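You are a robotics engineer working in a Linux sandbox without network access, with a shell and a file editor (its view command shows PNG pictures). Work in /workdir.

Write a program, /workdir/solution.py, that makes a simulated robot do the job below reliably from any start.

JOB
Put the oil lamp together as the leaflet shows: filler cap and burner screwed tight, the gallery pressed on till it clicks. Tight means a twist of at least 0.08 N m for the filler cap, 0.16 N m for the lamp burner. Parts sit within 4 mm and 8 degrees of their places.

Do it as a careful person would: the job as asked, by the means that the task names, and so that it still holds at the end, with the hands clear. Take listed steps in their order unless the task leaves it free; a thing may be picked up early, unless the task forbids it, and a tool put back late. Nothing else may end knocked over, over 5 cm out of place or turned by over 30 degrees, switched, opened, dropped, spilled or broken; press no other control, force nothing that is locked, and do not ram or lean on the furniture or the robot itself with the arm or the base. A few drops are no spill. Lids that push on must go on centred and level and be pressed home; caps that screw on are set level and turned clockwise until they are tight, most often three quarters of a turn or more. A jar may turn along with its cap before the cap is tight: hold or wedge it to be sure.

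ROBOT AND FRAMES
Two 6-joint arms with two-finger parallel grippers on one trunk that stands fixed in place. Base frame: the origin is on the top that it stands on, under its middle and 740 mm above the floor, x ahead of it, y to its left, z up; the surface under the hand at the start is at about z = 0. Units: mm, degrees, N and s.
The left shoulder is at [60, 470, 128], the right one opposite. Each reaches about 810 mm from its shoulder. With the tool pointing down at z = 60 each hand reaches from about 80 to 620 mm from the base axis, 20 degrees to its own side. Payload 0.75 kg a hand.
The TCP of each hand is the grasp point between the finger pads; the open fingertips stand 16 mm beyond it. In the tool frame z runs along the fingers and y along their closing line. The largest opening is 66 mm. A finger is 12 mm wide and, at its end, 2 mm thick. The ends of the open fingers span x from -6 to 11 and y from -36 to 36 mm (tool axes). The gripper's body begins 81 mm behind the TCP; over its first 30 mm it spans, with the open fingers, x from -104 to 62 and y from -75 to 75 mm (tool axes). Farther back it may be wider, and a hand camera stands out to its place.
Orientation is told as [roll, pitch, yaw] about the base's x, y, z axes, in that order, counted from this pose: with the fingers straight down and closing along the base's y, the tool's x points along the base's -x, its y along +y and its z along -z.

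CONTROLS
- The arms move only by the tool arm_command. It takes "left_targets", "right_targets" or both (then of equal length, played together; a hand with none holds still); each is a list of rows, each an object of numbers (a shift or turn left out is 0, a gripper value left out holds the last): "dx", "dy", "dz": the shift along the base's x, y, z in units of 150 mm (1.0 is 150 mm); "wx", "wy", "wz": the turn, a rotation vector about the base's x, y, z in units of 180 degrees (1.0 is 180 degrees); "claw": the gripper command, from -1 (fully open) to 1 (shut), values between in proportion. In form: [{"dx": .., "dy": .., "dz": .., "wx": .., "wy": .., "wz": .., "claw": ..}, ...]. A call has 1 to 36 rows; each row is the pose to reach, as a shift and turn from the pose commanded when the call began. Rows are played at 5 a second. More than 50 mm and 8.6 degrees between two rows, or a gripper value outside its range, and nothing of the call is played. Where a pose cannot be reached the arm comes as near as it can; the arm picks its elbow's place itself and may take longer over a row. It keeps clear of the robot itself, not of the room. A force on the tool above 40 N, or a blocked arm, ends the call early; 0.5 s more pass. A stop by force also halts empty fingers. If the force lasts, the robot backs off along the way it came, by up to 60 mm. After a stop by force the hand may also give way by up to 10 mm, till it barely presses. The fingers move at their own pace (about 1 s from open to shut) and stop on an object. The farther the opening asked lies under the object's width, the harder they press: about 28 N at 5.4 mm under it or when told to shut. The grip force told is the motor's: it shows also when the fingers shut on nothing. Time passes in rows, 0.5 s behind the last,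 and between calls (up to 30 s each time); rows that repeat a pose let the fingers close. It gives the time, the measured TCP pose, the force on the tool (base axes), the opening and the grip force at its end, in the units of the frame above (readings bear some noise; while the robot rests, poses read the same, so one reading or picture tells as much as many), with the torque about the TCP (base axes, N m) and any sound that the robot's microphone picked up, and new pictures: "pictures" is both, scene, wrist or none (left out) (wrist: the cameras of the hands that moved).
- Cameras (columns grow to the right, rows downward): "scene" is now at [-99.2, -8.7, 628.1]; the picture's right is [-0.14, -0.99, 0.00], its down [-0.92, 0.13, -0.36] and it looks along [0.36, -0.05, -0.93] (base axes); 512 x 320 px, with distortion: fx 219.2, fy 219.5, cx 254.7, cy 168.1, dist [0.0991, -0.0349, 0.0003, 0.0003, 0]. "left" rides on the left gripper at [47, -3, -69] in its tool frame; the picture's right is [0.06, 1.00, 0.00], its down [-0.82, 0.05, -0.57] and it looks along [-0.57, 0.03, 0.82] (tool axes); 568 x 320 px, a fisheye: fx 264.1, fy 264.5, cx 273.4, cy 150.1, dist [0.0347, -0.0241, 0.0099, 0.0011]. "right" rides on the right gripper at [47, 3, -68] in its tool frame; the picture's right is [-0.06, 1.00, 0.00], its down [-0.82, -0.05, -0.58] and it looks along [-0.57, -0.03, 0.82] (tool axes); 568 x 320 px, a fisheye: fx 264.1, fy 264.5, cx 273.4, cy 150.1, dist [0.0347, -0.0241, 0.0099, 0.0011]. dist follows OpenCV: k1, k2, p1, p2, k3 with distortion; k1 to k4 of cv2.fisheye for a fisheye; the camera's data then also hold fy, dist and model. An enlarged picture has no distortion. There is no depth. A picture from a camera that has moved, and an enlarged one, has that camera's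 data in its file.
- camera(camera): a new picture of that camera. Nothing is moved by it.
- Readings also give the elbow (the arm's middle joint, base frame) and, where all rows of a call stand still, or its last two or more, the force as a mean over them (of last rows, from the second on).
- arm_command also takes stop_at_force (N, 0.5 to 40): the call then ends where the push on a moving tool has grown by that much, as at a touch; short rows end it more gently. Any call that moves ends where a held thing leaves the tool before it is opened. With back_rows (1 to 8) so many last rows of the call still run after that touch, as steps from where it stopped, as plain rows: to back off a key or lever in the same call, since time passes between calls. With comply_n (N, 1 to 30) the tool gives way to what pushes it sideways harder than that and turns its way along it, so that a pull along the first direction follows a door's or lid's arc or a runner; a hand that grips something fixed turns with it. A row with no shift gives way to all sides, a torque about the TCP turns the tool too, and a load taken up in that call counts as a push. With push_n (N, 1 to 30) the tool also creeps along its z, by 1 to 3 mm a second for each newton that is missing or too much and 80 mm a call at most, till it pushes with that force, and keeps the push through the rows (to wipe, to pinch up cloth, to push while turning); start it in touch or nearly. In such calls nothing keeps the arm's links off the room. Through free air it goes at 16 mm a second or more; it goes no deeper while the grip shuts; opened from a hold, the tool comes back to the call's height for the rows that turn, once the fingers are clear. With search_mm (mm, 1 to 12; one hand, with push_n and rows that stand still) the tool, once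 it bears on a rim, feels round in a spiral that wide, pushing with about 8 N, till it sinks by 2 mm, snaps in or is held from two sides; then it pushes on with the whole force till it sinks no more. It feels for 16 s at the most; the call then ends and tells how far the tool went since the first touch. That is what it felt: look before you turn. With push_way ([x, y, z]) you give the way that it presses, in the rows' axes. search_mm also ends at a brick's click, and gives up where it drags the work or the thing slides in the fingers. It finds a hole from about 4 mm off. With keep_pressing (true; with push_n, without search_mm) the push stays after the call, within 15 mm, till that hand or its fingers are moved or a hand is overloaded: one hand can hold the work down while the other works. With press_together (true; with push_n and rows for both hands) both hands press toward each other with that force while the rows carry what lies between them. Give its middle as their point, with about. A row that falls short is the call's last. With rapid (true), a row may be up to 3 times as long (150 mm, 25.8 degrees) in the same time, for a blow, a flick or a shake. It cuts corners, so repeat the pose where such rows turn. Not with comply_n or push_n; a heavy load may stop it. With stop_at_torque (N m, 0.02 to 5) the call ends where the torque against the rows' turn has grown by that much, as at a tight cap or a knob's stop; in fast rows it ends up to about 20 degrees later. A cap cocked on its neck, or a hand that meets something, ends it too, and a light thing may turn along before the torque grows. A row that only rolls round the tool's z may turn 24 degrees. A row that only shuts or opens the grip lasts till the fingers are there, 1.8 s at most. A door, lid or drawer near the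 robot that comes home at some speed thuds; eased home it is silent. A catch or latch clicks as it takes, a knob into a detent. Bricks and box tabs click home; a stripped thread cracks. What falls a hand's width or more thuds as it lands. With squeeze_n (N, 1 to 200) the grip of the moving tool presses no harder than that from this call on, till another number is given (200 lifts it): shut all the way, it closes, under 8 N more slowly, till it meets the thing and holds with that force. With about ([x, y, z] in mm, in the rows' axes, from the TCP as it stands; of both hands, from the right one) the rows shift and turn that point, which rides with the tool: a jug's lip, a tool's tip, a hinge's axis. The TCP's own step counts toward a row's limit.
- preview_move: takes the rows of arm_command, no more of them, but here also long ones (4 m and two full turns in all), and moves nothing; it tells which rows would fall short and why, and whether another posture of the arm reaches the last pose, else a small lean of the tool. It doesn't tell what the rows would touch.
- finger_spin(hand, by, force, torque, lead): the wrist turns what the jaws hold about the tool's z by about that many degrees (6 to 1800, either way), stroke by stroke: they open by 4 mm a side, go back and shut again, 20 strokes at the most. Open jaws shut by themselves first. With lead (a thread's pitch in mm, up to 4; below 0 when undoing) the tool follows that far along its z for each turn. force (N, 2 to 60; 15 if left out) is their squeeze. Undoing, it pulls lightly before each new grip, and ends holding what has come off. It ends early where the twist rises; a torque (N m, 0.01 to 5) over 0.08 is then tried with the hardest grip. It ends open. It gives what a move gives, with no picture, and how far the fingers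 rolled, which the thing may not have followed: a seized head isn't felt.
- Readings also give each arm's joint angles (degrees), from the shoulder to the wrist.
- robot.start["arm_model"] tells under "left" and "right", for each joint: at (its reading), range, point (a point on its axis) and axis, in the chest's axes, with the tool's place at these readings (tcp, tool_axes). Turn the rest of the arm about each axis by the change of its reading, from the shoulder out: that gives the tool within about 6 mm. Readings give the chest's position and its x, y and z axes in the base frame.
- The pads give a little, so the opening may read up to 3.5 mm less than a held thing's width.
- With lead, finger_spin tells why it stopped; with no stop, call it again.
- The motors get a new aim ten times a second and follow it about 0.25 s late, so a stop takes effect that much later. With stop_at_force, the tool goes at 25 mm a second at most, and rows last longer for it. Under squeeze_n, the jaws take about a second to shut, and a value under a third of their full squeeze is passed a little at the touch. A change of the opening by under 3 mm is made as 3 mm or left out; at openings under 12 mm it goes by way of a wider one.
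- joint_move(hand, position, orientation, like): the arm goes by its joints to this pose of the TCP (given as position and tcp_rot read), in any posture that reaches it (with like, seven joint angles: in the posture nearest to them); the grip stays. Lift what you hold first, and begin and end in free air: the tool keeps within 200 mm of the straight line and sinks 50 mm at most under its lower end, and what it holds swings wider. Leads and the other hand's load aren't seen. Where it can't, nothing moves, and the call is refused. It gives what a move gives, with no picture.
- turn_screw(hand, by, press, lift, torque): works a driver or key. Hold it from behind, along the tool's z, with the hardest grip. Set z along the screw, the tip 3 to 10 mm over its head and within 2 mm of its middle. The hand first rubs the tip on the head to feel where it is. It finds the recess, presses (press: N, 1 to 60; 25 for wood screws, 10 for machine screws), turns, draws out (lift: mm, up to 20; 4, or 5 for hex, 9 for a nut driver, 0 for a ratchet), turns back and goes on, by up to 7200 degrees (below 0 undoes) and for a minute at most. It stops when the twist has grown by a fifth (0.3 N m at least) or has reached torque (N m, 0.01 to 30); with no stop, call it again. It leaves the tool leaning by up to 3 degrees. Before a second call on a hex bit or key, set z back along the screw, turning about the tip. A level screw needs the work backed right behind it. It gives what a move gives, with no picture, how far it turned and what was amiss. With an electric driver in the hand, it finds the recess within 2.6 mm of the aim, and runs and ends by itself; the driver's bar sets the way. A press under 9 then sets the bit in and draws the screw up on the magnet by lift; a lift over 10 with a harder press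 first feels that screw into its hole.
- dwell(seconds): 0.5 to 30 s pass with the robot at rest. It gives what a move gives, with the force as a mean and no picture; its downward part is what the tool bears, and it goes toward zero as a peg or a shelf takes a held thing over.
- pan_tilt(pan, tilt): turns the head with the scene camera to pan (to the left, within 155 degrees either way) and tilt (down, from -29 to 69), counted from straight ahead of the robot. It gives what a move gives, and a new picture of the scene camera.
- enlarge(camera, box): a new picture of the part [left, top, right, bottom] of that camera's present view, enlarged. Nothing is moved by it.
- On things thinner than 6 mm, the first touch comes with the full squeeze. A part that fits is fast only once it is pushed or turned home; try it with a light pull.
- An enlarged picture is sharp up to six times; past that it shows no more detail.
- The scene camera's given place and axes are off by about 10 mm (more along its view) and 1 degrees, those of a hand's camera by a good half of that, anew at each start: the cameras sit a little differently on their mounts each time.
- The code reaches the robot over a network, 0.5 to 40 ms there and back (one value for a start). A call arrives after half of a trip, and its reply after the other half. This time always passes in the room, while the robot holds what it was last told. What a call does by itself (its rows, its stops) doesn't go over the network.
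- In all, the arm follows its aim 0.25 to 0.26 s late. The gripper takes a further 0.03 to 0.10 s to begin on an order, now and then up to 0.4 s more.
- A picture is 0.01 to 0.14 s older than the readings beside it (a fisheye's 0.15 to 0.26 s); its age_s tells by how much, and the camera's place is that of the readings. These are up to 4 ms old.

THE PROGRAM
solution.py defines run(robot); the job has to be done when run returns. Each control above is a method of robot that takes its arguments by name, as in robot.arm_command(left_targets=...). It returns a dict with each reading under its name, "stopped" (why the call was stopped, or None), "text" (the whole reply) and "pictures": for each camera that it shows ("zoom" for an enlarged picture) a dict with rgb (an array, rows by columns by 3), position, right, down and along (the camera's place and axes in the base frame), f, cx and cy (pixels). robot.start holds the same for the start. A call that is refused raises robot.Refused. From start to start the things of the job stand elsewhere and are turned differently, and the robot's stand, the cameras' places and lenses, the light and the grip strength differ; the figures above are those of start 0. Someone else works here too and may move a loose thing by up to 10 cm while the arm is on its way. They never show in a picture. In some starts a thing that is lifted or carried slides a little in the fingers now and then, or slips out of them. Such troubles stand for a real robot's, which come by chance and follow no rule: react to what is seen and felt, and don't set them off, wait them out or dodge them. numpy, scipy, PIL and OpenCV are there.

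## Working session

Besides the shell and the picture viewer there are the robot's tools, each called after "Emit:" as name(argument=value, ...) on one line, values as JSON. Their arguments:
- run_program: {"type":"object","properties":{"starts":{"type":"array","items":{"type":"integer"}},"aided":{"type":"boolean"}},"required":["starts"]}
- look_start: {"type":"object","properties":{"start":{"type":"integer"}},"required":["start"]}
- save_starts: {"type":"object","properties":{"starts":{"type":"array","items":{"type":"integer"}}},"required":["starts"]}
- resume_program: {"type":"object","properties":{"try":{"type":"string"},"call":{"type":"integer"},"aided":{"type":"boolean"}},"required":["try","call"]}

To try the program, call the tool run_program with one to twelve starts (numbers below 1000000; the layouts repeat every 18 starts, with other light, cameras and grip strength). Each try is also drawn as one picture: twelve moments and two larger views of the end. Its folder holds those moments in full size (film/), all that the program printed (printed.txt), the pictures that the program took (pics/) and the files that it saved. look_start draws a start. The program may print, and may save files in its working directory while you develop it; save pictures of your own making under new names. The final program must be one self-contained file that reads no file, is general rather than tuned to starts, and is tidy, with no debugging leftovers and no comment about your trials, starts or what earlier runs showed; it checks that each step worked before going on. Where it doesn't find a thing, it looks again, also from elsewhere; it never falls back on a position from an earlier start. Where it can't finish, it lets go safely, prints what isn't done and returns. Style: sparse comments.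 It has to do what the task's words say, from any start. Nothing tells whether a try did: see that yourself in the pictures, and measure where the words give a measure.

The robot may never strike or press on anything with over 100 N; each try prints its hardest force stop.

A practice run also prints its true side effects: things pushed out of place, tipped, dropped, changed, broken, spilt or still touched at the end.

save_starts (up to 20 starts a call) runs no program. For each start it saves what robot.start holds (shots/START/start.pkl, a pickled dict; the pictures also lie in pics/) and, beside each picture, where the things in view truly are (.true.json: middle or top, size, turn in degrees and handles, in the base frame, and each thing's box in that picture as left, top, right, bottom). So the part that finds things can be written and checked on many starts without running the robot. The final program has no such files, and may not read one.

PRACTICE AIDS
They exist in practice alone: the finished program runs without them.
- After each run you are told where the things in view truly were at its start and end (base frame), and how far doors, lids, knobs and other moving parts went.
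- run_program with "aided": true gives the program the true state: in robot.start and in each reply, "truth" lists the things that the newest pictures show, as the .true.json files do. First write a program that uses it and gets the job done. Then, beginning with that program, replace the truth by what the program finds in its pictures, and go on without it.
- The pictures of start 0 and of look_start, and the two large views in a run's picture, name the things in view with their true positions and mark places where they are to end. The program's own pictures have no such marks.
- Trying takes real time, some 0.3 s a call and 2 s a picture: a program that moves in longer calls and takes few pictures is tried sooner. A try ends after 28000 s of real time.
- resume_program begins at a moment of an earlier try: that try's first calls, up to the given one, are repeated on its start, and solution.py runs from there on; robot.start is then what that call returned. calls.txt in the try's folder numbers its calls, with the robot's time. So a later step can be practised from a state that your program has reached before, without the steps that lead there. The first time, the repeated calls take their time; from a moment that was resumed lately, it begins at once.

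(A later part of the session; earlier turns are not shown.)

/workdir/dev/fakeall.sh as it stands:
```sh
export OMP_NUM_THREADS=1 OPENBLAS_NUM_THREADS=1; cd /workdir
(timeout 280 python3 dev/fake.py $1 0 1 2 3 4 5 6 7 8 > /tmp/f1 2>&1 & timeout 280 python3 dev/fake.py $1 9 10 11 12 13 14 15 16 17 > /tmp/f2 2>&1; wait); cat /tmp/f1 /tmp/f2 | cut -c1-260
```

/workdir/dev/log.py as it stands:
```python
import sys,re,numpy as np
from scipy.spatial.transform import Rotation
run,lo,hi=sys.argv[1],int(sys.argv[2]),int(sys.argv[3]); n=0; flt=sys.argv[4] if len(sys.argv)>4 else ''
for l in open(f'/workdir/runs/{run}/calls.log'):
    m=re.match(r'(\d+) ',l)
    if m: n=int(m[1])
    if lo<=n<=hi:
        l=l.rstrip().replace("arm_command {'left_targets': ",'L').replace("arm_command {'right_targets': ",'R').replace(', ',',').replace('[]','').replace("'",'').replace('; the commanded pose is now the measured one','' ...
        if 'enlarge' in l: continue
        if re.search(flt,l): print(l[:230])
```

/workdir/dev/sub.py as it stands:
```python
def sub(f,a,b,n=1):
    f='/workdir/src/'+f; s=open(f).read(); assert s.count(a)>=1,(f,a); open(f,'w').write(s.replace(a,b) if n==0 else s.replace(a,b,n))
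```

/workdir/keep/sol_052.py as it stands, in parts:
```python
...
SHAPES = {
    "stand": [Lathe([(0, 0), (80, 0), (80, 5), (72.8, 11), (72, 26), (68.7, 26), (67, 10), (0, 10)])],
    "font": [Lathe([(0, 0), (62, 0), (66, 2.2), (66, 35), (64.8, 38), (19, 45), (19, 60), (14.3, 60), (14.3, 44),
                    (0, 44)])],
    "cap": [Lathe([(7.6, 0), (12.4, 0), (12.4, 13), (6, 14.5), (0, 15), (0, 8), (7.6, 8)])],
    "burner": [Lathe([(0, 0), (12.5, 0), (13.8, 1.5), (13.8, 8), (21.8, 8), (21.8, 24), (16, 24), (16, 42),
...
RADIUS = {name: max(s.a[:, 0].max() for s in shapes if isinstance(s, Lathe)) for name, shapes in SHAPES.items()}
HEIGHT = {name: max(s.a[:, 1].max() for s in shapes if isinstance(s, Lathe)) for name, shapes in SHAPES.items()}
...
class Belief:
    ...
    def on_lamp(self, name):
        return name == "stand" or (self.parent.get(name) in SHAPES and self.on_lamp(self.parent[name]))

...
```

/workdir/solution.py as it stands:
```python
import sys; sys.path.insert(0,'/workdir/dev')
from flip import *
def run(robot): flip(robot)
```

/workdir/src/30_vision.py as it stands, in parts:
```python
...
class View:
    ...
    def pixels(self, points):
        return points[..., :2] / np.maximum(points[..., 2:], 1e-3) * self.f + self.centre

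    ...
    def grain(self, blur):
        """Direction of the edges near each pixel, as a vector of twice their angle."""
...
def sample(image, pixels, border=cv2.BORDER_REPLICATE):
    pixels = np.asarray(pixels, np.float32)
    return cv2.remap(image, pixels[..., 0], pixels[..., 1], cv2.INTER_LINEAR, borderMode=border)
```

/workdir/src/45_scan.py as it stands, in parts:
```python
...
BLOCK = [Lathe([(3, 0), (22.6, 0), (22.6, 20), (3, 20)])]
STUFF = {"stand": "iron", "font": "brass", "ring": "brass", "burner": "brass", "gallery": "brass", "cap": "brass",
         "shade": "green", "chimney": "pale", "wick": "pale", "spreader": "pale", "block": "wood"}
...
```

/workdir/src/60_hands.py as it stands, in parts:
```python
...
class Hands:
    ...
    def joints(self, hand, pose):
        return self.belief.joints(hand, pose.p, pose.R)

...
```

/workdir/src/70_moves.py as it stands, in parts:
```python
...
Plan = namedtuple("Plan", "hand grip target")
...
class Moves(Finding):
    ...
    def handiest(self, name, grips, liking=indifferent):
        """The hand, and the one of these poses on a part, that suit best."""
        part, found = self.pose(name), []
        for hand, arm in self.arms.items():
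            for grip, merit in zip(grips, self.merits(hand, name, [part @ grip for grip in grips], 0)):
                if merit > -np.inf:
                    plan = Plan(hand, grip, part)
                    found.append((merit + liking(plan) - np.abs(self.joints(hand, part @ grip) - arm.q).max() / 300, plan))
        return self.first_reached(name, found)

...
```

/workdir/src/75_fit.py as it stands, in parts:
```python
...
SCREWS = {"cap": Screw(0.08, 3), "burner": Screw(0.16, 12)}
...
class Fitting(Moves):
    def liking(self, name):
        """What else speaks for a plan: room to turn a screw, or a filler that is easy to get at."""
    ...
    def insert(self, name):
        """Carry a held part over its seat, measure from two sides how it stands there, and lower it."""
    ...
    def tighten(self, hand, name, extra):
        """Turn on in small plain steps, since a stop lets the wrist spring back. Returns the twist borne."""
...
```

```bash
cd /workdir && python3 dev/log.py 056_start3003 36 150 '#|squeeze|heard|stopped' | cut -c1-190; cat dev/drop3.py
```

```text
# mount spreader
# grasp spreader right 170
65 R2,squeeze_n: 200} 765.7 [327.2,-180.6,38.0] [-5.1,11.2,-108.1] F [1.5,2.8,-0.2] T [-0.18,0.16,0.06] o 6.5 30.0 
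# grasp spreader right 54
109 R2,squeeze_n: 200} 820.4 [247.4,-177.9,26.4] [-1.8,-28.8,167.0] F [2.5,3.1,3.8] T [-0.16,0.21,0.16] o 17.6 30.0 
# joint spreader right [ 2.3 40.2  0.3] truth [178.0,10.0,169.0] t1 [153.0,186.0] est [176.4   9.8 168.8]
# joint spreader right [ 1.3 31.3  0.3] truth [175.0,11.0,160.0] t0 [143.0,176.0] est [173.9  10.9 159.9]
# joint spreader left [ 1.3 31.2  0.3] truth [175.0,11.0,160.0] t0 [143.0,176.0] est [173.7  10.7 159.8]
# joint spreader right [ 1.5 30.5  0.3] truth [174.0,9.0,159.0] t0 [143.0,175.0] est [172.9   8.7 159.1]
# joint spreader left [ 1.5 30.3  0. ] truth [174.0,9.0,159.0] t0 [143.0,175.0] est [172.8   8.6 158.9]
# joint spreader right [0.4 2.1 0.2] truth [176.0,11.0,130.0] t0 [114.0,147.0] est [174.4  10.4 130.7]
# joint spreader left [1.1 1.4 0.9] truth [176.0,11.0,130.0] t0 [114.0,147.0] est [174.7  10.8 130. ]
# mounted spreader truth [176.0,10.0,128.0] t0 [112.0,145.0] est [173.8  10.  128.6]
# recover 32 NoneType: None |
from go import *
class Drop(Go):
    nd=0; todo=()
    def tr(s,n):
        s.link.call('camera',camera='scene'); return s.link.robot.truth[n]
    def screw(s,n):
        h=s.belief.parent[n]
        if h not in SIDES: return 'left'
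        if n=='cap': s.release(h,n); return h
        s.stroke(h,n); s.belief.ignored.add('cap'); s.belief.marked.discard('font'); s.release(h,n); return h
    def check_seat(s,h,n):
        if n in SCREWS: s.belief.put(n,s.belief.value[n],[.3,.3,.5,.2,.2,1],SEATS[n].on)
        else: super().check_seat(h,n)
    def insert(s,n):
        if n in s.todo and time.time()<s.end:
            s.todo.remove(n); s.drop(n)
        super().insert(n)
    def drop(s,n):
        h=s.belief.parent[n]; a=s.arms[h]; grip=s.belief.value[n].inv; s.park(OTHER[h])
        for tg in sorted(spun(s.seat(n)),key=lambda tg:np.nan_to_num(np.abs(s.joints(h,(tg@grip).shifted(Z*(SEATS[n].clear+20)))-a.q).max(),nan=999)):
            g=s.joints(h,(tg@grip).shifted(Z*(SEATS[n].clear+20)))
            path=s.room.route(h,a.q,g,a.opening,s.carried(h)) if slack(g)>2 else None
            if path is not None: break
        rows=a.paced(path,26); T=links(a.side,rows+s.belief.error(h)); pts=s.belief.value[h+' base']@(T[0]+T[1]@s.belief.value[n].p)
        d=np.linalg.norm((pts-s.pose('stand').p)[:,:2],axis=1); want=s.rng.uniform(25,75+.7*RADIUS[n])
        k=int(np.argmax(d<want)) if (d<want).any() else len(d)-1
        a.play(rows[:max(k,1)],hold=0); 
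        a.play(rows[max(k-1,0):k+1],hold=0,opening=66); p=s.pose(n); a.settle(66); s.link.call('dwell',seconds=2); a.settle(0.0)
        t=s.tr(n); st=s.link.robot.truth['stand']['centre']
        print(f"DROP {n} d{d[k]:.0f} z{p.p[2]:.0f} -> r{norm(np.subtract(t['centre'],st)[:2]):.0f} t{t['tilt']} z{t['foot_top_z']} [{s.link.robot.n}]",flush=True)
        raise Trouble('dropped')
    def retrieve(s,n):
        t=time.time(); k=s.link.robot.n; s.nex=0
        try: super().retrieve(n)
        finally:
            T=s.tr(n); e=''
            if n in s.belief.value:
                off=(s.pose('stand').p-s.link.robot.truth['stand']['centre'])*[1,1,0]
                e=f"d{norm(s.pose(n)@(Z*HEIGHT[n]/2)-off-T['centre']):.0f} t{angle(s.pose(n).axis,Z):.0f}"
            print(f"  retr {n[:3]} x{s.nex} t{T['tilt']} {e} [{k}-{s.link.robot.n}]",flush=True)
    def examine(s,n,p,span):
        s.nex+=1; r=super().examine(n,p,span); s.note('examine',n,p,span,r); return r
def drops(robot,limit=1800):
    J=Drop(Spy(robot)); J.aided=True; J.rng=np.random.default_rng(int(abs(robot.start['left_position'][0])*10)); J.end=time.time()+limit
    J.todo=list(SEATS)
    J.persist(J.get_bearings,2); J.persist(J.draw_stand_near,3)
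    for n in SEATS:
        if time.time()>J.end: break
        try: J.mount(n)
        except Trouble as e:
            print('   FAIL',n,e,J.link.robot.n,J.nov); J.recover()
            try: J.leave()
            except Trouble as e: print('   leave',e); return
            if n in ('font','burner','gallery'): return
            for m in J.missing: t=J.tr(m); print('   lost',m,t['centre'],t['tilt']); J.belief.put(m,Pose(np.r_[t['centre'][:2],0]),[5,5,1,1,1,1]); J.belief.ignored.add(m); J.sheer[m]=2
```

View /workdir/runs/056_start3003/film.png

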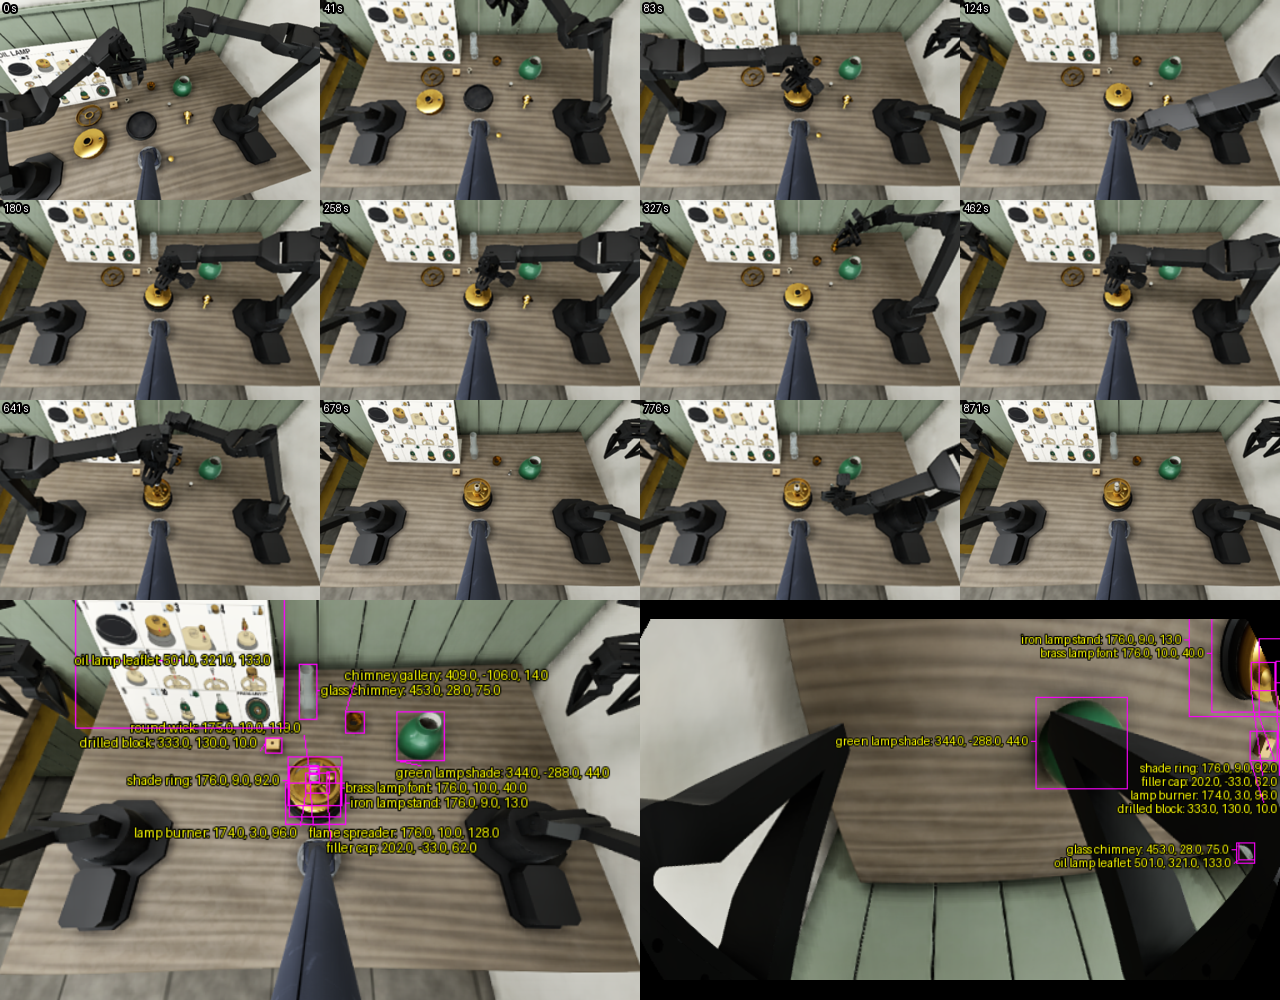

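```bash
cd /workdir && awk 'length>121{print FILENAME":"FNR":"length": "$0}' src/*.py
```

```text
src/55_search.py:15:122:         self.edges = np.float32([np.c_[P - self.middle, T][np.linspace(0, len(P) - 1, 96).astype(int)] for P, T in edges])
src/55_search.py:18:124:         self.solid = np.float32([0.93 * (r * heading(137.5 * i) + z * Z - self.middle) for i, (r, z) in enumerate(profile)])
src/55_search.py:25:122:         new, every = (sum(s.stuff[kind] for kind in {STUFF[self.name], "pale" if self.name == "shade" else None} - {None})
src/55_search.py:100:129:                 colour = np.concatenate([self.scores(crowd[i:i + 30000], self.size / 5, 0) for i in range(0, len(crowd), 30000)])
src/60_hands.py:231:123:             i = np.argmax(merit + 0.6 * novelty.clip(0, 3) * bool(done) - np.abs(q - arm.q).max(1) / 250 - 50 * low * wary)
src/70_moves.py:119:123:                     found.append((merit + liking(plan) - np.abs(self.joints(hand, part @ grip) - arm.q).max() / 300, plan))
src/70_moves.py:212:125:         tops = [self.pose(other).p[2] + HEIGHT[other] for other in B.parts if B.on_lamp(other) and RADIUS[other] > aside + 3]
```

```bash
cd /workdir && sed -n 1,125p src/55_search.py; awk 'length>120{print FILENAME":"FNR":"length": "$0}' src/*.py
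```

```text
# ---------------------------------------------------------------- finding a thing that lies anyhow

class Search:
    """Finds a part at any height and tilt, by how its edges and its colour fit several pictures at once."""

    def __init__(self, name, room):
        self.name, self.room, self.shots = name, room, []
        self.middle, self.size = Z * HEIGHT[name] / 2, np.hypot(RADIUS[name], HEIGHT[name] / 2)
        self.rng = np.random.default_rng(0)
        edges = [visible_edges(name, self.middle + about(1, a) @ Z * 300, self.size / 16) for a in range(0, 181, 4)]
        counts = np.array([len(P) for P, _ in edges])
        self.worth = (counts / counts.mean()) ** 0.3
        self.edges = np.float32([np.c_[P - self.middle, T][np.linspace(0, len(P) - 1, 96).astype(int)] for P, T in edges])
        profile = np.vstack([np.linspace(s.a, s.b, 4, endpoint=False, axis=1).reshape(-1, 2) for s in SHAPES[name]])
        profile = profile[self.rng.choice(len(profile), 20, p=profile[:, 0] / profile[:, 0].sum())]
        self.solid = np.float32([0.93 * (r * heading(137.5 * i) + z * Z - self.middle) for i, (r, z) in enumerate(profile)])
        self.hull = part_balls(name)[:, :3] - self.middle

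    def add(self, scan):
        """Take in a picture; what known parts account for counts little."""
        B, view = self.room.belief, scan.view
        plain = Scan(view, scan.eye)
        new, every = (sum(s.stuff[kind] for kind in {STUFF[self.name], "pale" if self.name == "shade" else None} - {None})
                      for s in (scan, plain))
        known, trust = np.zeros_like(new), np.ones_like(new)
        for name in B.parts:
            if (scan.eye.inv @ B.pose(name).p)[2] > HEIGHT[name]:
                trust[scan.covered(name, B.pose(name))] = STUFF[name] == "brass" or STUFF[self.name] != "pale"
                for u in scan.pixels(B.pose(name) @ B.outline(view, name, 2)[0]).astype(int):
                    cv2.circle(known, tuple(u.tolist()), 2, 0.8, -1)
        every *= trust * ~scan.hidden
        likely = ramp(cv2.GaussianBlur(every, (0, 0), 4), -0.1, 0.15) * (1 - known) * ~scan.hidden
        colour = 0.6 * every + 0.4 * new - (0.15 if self.name == "spreader" else 0.5) * plain.table
        self.shots.append((view, scan.eye, np.dstack([view.grain(0.5) * likely[..., None], colour])))

    @staticmethod
    def frames(axes, towards):
        x = unit(towards - (towards * axes).sum(1, keepdims=True) * axes)
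        return np.float32(np.stack([x, np.cross(axes, x), axes], 1))

    def scores(self, crowd, blur, stride=2):
        """How well poses, each a middle and an axis, fit the pictures; without a stride, by colour alone."""
        total = 0
        for view, eye, maps in self.shots:
            c, a = np.float32(eye.inv @ crowd[:, :3]), crowd[:, 3:] @ eye.R
            sigma = max(0.9, blur * view.f / np.median(c[:, 2]).clip(80))
            F, maps = self.frames(a, -c), cv2.GaussianBlur(maps, (0, 0), sigma)
            colour = sample(maps[..., 2], view.pixels(c[:, None] + self.solid @ F), cv2.BORDER_CONSTANT)
            total += max(0.3, 8 * blur / self.size) * colour.mean(1)
            if stride:
                k = np.round(np.degrees(np.arccos(-(unit(c) * a).sum(1).clip(-1, 1))) / 4).astype(int)
                edges = self.edges[k, ::stride]
                Q, T = c[:, None] + edges[..., :3] @ F, edges[..., 3:] @ F
                x, y = np.moveaxis(T[..., :2] * Q[..., 2:] - Q[..., :2] * T[..., 2:], -1, 0)
                g = sample(maps, view.pixels(Q), cv2.BORDER_CONSTANT)
                fit = (g[..., 0] * (y * y - x * x) - 2 * g[..., 1] * x * y) / (x * x + y * y + 1e-9)
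                total += fit.mean(1) * self.worth[k] * max(1, sigma / 1.5) ** 0.7
        return total / len(self.shots) - (crowd[:, 5] < 0.3) * (self.name in MARKS) - (body_distance(crowd[:, :3]) < 5)

    def guesses(self, point, span, perched, count=30000):
        """Random poses round a point that touch the table, or something on it; half of them near a pose of rest."""
        rng = self.rng
        rest = rng.choice([pose.axis for pose in rests(self.name)], count)
        axes = np.einsum("nij,nj->ni", about(2, rng.uniform(0, 360, count)), rest)
        axes = unit(axes + rng.normal(size=(count, 3)) * rng.choice([0.03, 0.15, 0.4, 9], (count, 1)))
        middles = point * [1, 1, 0] + rng.uniform(-span, span, (count, 3)) * [1, 1, 0]
        if not perched:
            middles[:, 2] = -(self.frames(axes, X)[..., 2] @ self.hull.T).min(1)
            return np.c_[middles, axes]
        middles[:, 2] = rng.uniform(10, 130 + self.size, count)
        gap = self.room.distance(middles)
        return np.c_[middles, axes][(gap < np.minimum(self.size, middles[:, 2] - 1)) & (gap > -3)]

    def climb(self, crowd):
        """Let the best of these poses improve by ever finer trials. Returns the score and the pose of the winner."""
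        size, rng = self.size, self.rng
        crowd = crowd[np.argsort(-self.scores(crowd, size / 9))]
        for count, brood, blur in ((1500, 10, 0.1), (700, 14, 0.07), (300, 24, 0.05), (100, 50, 0.035), (40, 80, 0.025),
                                   (16, 100, 0.016), (8, 100, 0.01)):
            crowd = crowd[:count]
            jitter = rng.normal(size=(brood, len(crowd), 6)) * rng.uniform(0.3, 1.5, (brood, len(crowd), 1))
            jitter[0] = 0
            young = crowd + jitter * np.repeat([size, 1.5], 3) * blur
            young[..., 3:] = unit(young[..., 3:])
            scores = self.scores(young.reshape(-1, 6), size * blur, 1 + (count > 200)).reshape(brood, -1)
            crowd, scores = young[scores.argmax(0), np.arange(len(crowd))], scores.max(0)
            afloat = self.room.distance(crowd[:, None, :3] + self.hull @ self.frames(crowd[:, 3:], X)).min(1)
            scores -= 0.3 * ramp(np.abs(afloat) - size * blur, 3, 15)
            crowd = crowd[np.argsort(-scores)]
        return scores.max(), Pose(crowd[0, :3], swing(Z, crowd[0, 3:])) @ Pose(-self.middle)

    def best(self, point, span):
        found = []
        for perched in (False, True):
            batches = [self.guesses(point, span, perched) for _ in range(int(3 + 2 * span / self.size) * (1 + perched))]
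            crowd = np.vstack(batches)
            if len(crowd) > 100:
                colour = np.concatenate([self.scores(crowd[i:i + 30000], self.size / 5, 0) for i in range(0, len(crowd), 30000)])
                found.append(self.climb(crowd[np.argsort(-colour)[:30000 if perched else 15000]]))
        score, pose = max(found, key=lambda f: f[0])
        if self.name == "wick" and pose.axis[2] < 0:
            pose = pose @ Pose(2 * self.middle, about(1, 180))
        return score, pose
src/30_vision.py:144:121:         return (sample(self.grain(blur), pixels, cv2.BORDER_CONSTANT) * np.stack([x * x - y * y, 2 * x * y], -1)).sum(-1)
src/45_scan.py:86:121:         rings = [self.pixels(pose @ (s.a[:, :1, None] * circle + s.a[:, 1:, None] * Z)) for s in SHAPES.get(name, BLOCK)]
src/45_scan.py:128:121:         solid = float(sample(self.stuff["pale"], self.pixels(pose @ (Z * HEIGHT[name])) + np.mgrid[-1:2, -1:2].T).mean())
src/55_search.py:15:122:         self.edges = np.float32([np.c_[P - self.middle, T][np.linspace(0, len(P) - 1, 96).astype(int)] for P, T in edges])
src/55_search.py:18:124:         self.solid = np.float32([0.93 * (r * heading(137.5 * i) + z * Z - self.middle) for i, (r, z) in enumerate(profile)])
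src/55_search.py:25:122:         new, every = (sum(s.stuff[kind] for kind in {STUFF[self.name], "pale" if self.name == "shade" else None} - {None})
src/55_search.py:100:129:                 colour = np.concatenate([self.scores(crowd[i:i + 30000], self.size / 5, 0) for i in range(0, len(crowd), 30000)])
src/60_hands.py:231:123:             i = np.argmax(merit + 0.6 * novelty.clip(0, 3) * bool(done) - np.abs(q - arm.q).max(1) / 250 - 50 * low * wary)
src/70_moves.py:119:123:                     found.append((merit + liking(plan) - np.abs(self.joints(hand, part @ grip) - arm.q).max() / 300, plan))
src/70_moves.py:212:125:         tops = [self.pose(other).p[2] + HEIGHT[other] for other in B.parts if B.on_lamp(other) and RADIUS[other] > aside + 3]
src/75_fit.py:188:121:                     bore = self.tighten(hand, name, min(2 * weak, 6)) > SCREWS[name].twist + (0.04 if weak < 3 else 0.01)
```

```bash
cd /workdir && python3 - <<'E'
import sys; sys.path.insert(0,'dev')
from sub import sub
sub('30_vision.py',"        return (sample(self.grain(blur), pixels, cv2.BORDER_CONSTANT) * np.stack([x * x - y * y, 2 * x * y], -1)).sum(-1)",
"        grain = sample(self.grain(blur), pixels, cv2.BORDER_CONSTANT)\n        return (grain * np.stack([x * x - y * y, 2 * x * y], -1)).sum(-1)")
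sub('45_scan.py',"        rings = [self.pixels(pose @ (s.a[:, :1, None] * circle + s.a[:, 1:, None] * Z)) for s in SHAPES.get(name, BLOCK)]",
"        rings = [self.pixels(pose @ (s.a[:, :1, None] * circle + s.a[:, 1:, None] * Z))\n                 for s in SHAPES.get(name, BLOCK)]")
sub('45_scan.py',"""        solid = float(sample(self.stuff["pale"], self.pixels(pose @ (Z * HEIGHT[name])) + np.mgrid[-1:2, -1:2].T).mean())""",
"""        top = self.pixels(pose @ (Z * HEIGHT[name]))\n        solid = float(sample(self.stuff["pale"], top + np.mgrid[-1:2, -1:2].T).mean())""")
sub('55_search.py',"[np.linspace(0, len(P) - 1, 96).astype(int)] for P, T in edges])","[np.linspace(0, len(P) - 1, 96).astype(int)]\n                                 for P, T in edges])")
sub('55_search.py',"z * Z - self.middle) for i, (r, z) in enumerate(profile)])","z * Z - self.middle)\n                                 for i, (r, z) in enumerate(profile)])")
sub('55_search.py',"""        new, every = (sum(s.stuff[kind] for kind in {STUFF[self.name], "pale" if self.name == "shade" else None} - {None})
                      for s in (scan, plain))""",
"""        kinds = [STUFF[self.name]] + ["pale"] * (self.name == "shade")
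        new, every = (sum(s.stuff[kind] for kind in kinds) for s in (scan, plain))""")
sub('55_search.py',"self.size / 5, 0) for i in range(0, len(crowd), 30000)])","self.size / 5, 0)\n                                         for i in range(0, len(crowd), 30000)])")
sub('60_hands.py',"            i = np.argmax(merit + 0.6 * novelty.clip(0, 3) * bool(done) - np.abs(q - arm.q).max(1) / 250 - 50 * low * wary)",
"            way = np.abs(q - arm.q).max(1)\n            i = np.argmax(merit + 0.6 * novelty.clip(0, 3) * bool(done) - way / 250 - 50 * low * wary)")
sub('70_moves.py',"""                    plan = Plan(hand, grip, part)
                    found.append((merit + liking(plan) - np.abs(self.joints(hand, part @ grip) - arm.q).max() / 300, plan))""",
"""                    plan, turn = Plan(hand, grip, part), np.abs(self.joints(hand, part @ grip) - arm.q).max()
                    found.append((merit + liking(plan) - turn / 300, plan))""")
sub('70_moves.py',"for other in B.parts if B.on_lamp(other) and RADIUS[other] > aside + 3]","for other in B.parts\n                if B.on_lamp(other) and RADIUS[other] > aside + 3]")
sub('75_fit.py',"""                    bore = self.tighten(hand, name, min(2 * weak, 6)) > SCREWS[name].twist + (0.04 if weak < 3 else 0.01)
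""","""                    enough = SCREWS[name].twist + (0.04 if weak < 3 else 0.01)
                    bore = self.tighten(hand, name, min(2 * weak, 6)) > enough
""")
E
grep -n "STUFF =" -A4 src/*.py; sed -n 120,135p src/45_scan.py; sed -n 138,146p src/30_vision.py; python3 build.py && python3 build.py final && awk 'length>120' solution.py | wc -l && python3 -m pyflakes solution.py 2>&1 | head; diff keep/sol_052.py solution.py
```

```text
src/45_scan.py:7:STUFF = {"stand": "iron", "font": "brass", "ring": "brass", "burner": "brass", "gallery": "brass", "cap": "brass",
src/45_scan.py-8-         "shade": "green", "chimney": "pale", "wick": "pale", "spreader": "pale", "block": "wood"}
src/45_scan.py-9-
src/45_scan.py-10-
src/45_scan.py-11-def ramp(x, low, high):
        u = self.pixels(pose @ P)
        t = unit(self.pixels(pose @ (P + 0.1 * T)) - u)
        shifts = np.mgrid[-2:3, -2:3].reshape(2, -1).T[:, None]
        return float(self.view.alignment(u + shifts, t[:, ::-1] * [1, -1], 0.7).mean(1).max())

    def top_misfit(self, name, pose):
        """The wick and the spreader look alike, but only the wick has a dark bore."""
        if name not in ("wick", "spreader"):
            return 0.0
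        top = self.pixels(pose @ (Z * HEIGHT[name]))
        solid = float(sample(self.stuff["pale"], top + np.mgrid[-1:2, -1:2].T).mean())
        return 0.6 * (solid if name == "wick" else 1 - solid)

    def seeds(self, name):
        """Pixels at which a patch of the part's stuff and size stands out from the table."""
        size = max(2.0, 0.25 * min(RADIUS.get(name, 23), 50) * self.view.f / max(self.eye.p[2], 80))
            self._blurred = {blur: cv2.GaussianBlur(self._grain, (0, 0), blur)}
        return self._blurred[blur]

    def alignment(self, pixels, normals, blur):
        """How well the picture's edges at these pixels lie across these normals, from -1 to 1."""
        x, y = np.moveaxis(normals, -1, 0)
        grain = sample(self.grain(blur), pixels, cv2.BORDER_CONSTANT)
        return (grain * np.stack([x * x - y * y, 2 * x * y], -1)).sum(-1)

0
python3.13: No module named pyflakes
435c435,436
<         return (sample(self.grain(blur), pixels, cv2.BORDER_CONSTANT) * np.stack([x * x - y * y, 2 * x * y], -1)).sum(-1)
---
>         grain = sample(self.grain(blur), pixels, cv2.BORDER_CONSTANT)
>         return (grain * np.stack([x * x - y * y, 2 * x * y], -1)).sum(-1)
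493a495
> BY_THE_STEM = Grip(11, 8, 8, (180, -170, 170), 0.01)
877c879,880
<         rings = [self.pixels(pose @ (s.a[:, :1, None] * circle + s.a[:, 1:, None] * Z)) for s in SHAPES.get(name, BLOCK)]
---
>         rings = [self.pixels(pose @ (s.a[:, :1, None] * circle + s.a[:, 1:, None] * Z))
>                  for s in SHAPES.get(name, BLOCK)]
919c922,923
<         solid = float(sample(self.stuff["pale"], self.pixels(pose @ (Z * HEIGHT[name])) + np.mgrid[-1:2, -1:2].T).mean())
---
>         top = self.pixels(pose @ (Z * HEIGHT[name]))
>         solid = float(sample(self.stuff["pale"], top + np.mgrid[-1:2, -1:2].T).mean())
1203c1207,1208
<         self.edges = np.float32([np.c_[P - self.middle, T][np.linspace(0, len(P) - 1, 96).astype(int)] for P, T in edges])
---
>         self.edges = np.float32([np.c_[P - self.middle, T][np.linspace(0, len(P) - 1, 96).astype(int)]
>                                  for P, T in edges])
1206c1211,1212
<         self.solid = np.float32([0.93 * (r * heading(137.5 * i) + z * Z - self.middle) for i, (r, z) in enumerate(profile)])
---
>         self.solid = np.float32([0.93 * (r * heading(137.5 * i) + z * Z - self.middle)
>                                  for i, (r, z) in enumerate(profile)])
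1213,1214c1219,1220
<         new, every = (sum(s.stuff[kind] for kind in {STUFF[self.name], "pale" if self.name == "shade" else None} - {None})
<                       for s in (scan, plain))
---
>         kinds = [STUFF[self.name]] + ["pale"] * (self.name == "shade")
>         new, every = (sum(s.stuff[kind] for kind in kinds) for s in (scan, plain))
1288c1294,1295
<                 colour = np.concatenate([self.scores(crowd[i:i + 30000], self.size / 5, 0) for i in range(0, len(crowd), 30000)])
---
>                 colour = np.concatenate([self.scores(crowd[i:i + 30000], self.size / 5, 0)
>                                          for i in range(0, len(crowd), 30000)])
1524c1531,1532
<             i = np.argmax(merit + 0.6 * novelty.clip(0, 3) * bool(done) - np.abs(q - arm.q).max(1) / 250 - 50 * low * wary)
---
>             way = np.abs(q - arm.q).max(1)
>             i = np.argmax(merit + 0.6 * novelty.clip(0, 3) * bool(done) - way / 250 - 50 * low * wary)
1809a1818,1819
>     if name == "spreader" and abs(tilt) > 150:
>         return BY_THE_STEM
1838a1849,1854
> def toppling(name):
>     """A pose on the table from which a part that stood on its head falls on its side."""
>     pose = Pose(R=about(1, 118))
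>     return pose.shifted(-Z * min((pose @ np.c_[s.a[:, 0], 0 * s.a[:, 0], s.a[:, 1]])[:, 2].min() for s in SHAPES[name]))
> 
> 
1907,1908c1923,1924
<                     plan = Plan(hand, grip, part)
<                     found.append((merit + liking(plan) - np.abs(self.joints(hand, part @ grip) - arm.q).max() / 300, plan))
---
>                     plan, turn = Plan(hand, grip, part), np.abs(self.joints(hand, part @ grip) - arm.q).max()
>                     found.append((merit + liking(plan) - turn / 300, plan))
2001c2017,2018
<         tops = [self.pose(other).p[2] + HEIGHT[other] for other in B.parts if B.on_lamp(other) and RADIUS[other] > aside + 3]
---
>         tops = [self.pose(other).p[2] + HEIGHT[other] for other in B.parts
>                 if B.on_lamp(other) and RADIUS[other] > aside + 3]
2108c2125,2128
<         if self.inverted(name):
---
>         topple = self.inverted(name) and name == "spreader"
>         if topple:
>             ways = [(laid_out(name, toppling(name), spots), BY_THE_STEM.tilts, SIDES, (80, 62))]
>         elif self.inverted(name):
2125,2126c2145,2146
<                     if name in ("cap", "gallery") and abs(part.axis[2]) < 0.9:
<                         # From the side, these look much the same either way up.
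---
>                     # From the side, cap and gallery look much the same either way up.
>                     if topple or (name in ("cap", "gallery") and abs(part.axis[2]) < 0.9):
2301c2321
<             if -1.5 < miss[0] < 2.5 and miss[2] > -3.5:
---
>             if -1.5 < miss[0] < 2.5 and miss[2] > -2.5:
2358c2378,2379
<                     bore = self.tighten(hand, name, min(2 * weak, 6)) > SCREWS[name].twist + (0.04 if weak < 3 else 0.01)
---
>                     enough = SCREWS[name].twist + (0.04 if weak < 3 else 0.01)
>                     bore = self.tighten(hand, name, min(2 * weak, 6)) > enough
```

```bash
cd /workdir && cp solution.py keep/sol_057.py && (timeout 500 bash dev/fakeall.sh 11 2>&1 | tail -20 | cut -c1-160)
```

```text
0 9s 1720 fon:L0 cap:R0x4e86 bur:R108 bur:R62 bur:R0x5e69 rin:L0 wic:R0 spr:R10 gal:R10+r0 chi:R30 sha:R60
1 19s 1747 fon:L10 cap:R0x5e75 bur:R70 bur:R0x5e50 rin:L0 wic:R10 spr:L0 gal:R10+l0 chi:R30 sha:R60
2 9s 1733 fon:L10 cap:R0x4e54 bur:R62 bur:R0x4e62 rin:L0 wic:L0 spr:L0 gal:R10+l0 chi:R30 sha:R60
3 10s 1749 fon:L0 cap:R0x4e47 bur:R108 bur:R62 bur:L0x5e89 rin:L0 wic:R20 spr:L0 gal:R20+l0 chi:R30 sha:R60
4 10s 1647 fon:L10 cap:R0x5e83 bur:R62 bur:R0x4e61 rin:L10 wic:R10 spr:L10 gal:R10+r0 chi:L30 sha:R60
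5 9s 1741 fon:L10 cap:L10 cap:R0x4e85 bur:R54 bur:R0x5e71 rin:L20 wic:R0 spr:L20 gal:R20+r0 chi:R30 sha:R60
6 9s 1815 fon:L0 cap:R0 cap:L0x5e82 bur:L108 bur:R62 bur:L0x5e61 rin:L10 wic:R40 spr:L30 gal:R30+l0 chi:L30 sha:R60
7 8s 1748 fon:L0 cap:R0 cap:L0x5e82 bur:R50 bur:L0x4e60 rin:L10 wic:L30 spr:L10 gal:L40+l0 chi:R40 sha:R60
8 10s 1796 fon:L0 cap:L0x4e88 bur:R108 bur:R62 bur:L0x5e86 rin:L0 wic:R20 spr:L20 gal:L20+l0 chi:L30 sha:R60
9 7s 1715 fon:L0 cap:L0x5e79 bur:L66 bur:L0x4e56 rin:L10 wic:R40 spr:L10 gal:L10+l0 chi:L50 sha:R60
10 8s 1618 fon:L0 cap:R0x5e79 bur:R62 bur:R0x4e55 rin:L10 wic:R10 spr:R10 gal:L10+l0 chi:R30 sha:R60
11 7s 1626 fon:L20 cap:R0x5e83 bur:R66 bur:R0x5e62 rin:L30 wic:R10 spr:R10 gal:R10+r0 chi:R40 sha:R60
12 7s 1674 fon:L20 cap:R0x4e85 bur:L66 bur:R0x5e72 rin:L30 wic:R0 spr:R0 gal:R0+r0 chi:R30 sha:R60
13 8s 1699 fon:L0 cap:L0x5e85 bur:R138 bur:R62 bur:L0x5e65 rin:L0 wic:L10 spr:L10 gal:R30+l0 chi:R40 sha:R60
14 8s 1596 fon:L0 cap:R0x5e78 bur:R62 bur:R0x5e54 rin:L10 wic:R10 spr:R40 gal:R10+r0 chi:R30 sha:R60
15 10s 1763 fon:L0 cap:R0x4e88 bur:R62 bur:R0x5e75 rin:L0 wic:L0 spr:R0 gal:R0+r0 chi:L30 sha:R60
16 8s 1636 fon:L0 cap:R0x4e89 bur:R0x5e78 rin:L0 wic:R0 spr:R0 gal:R0+r0 chi:R30 sha:R60
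17 11s 1747 fon:L0 cap:R0 cap:L0x4e112 bur:R66 bur:L0x5e99 rin:L0 wic:L0 spr:L20 gal:R30+l0 chi:L30 sha:R60
```

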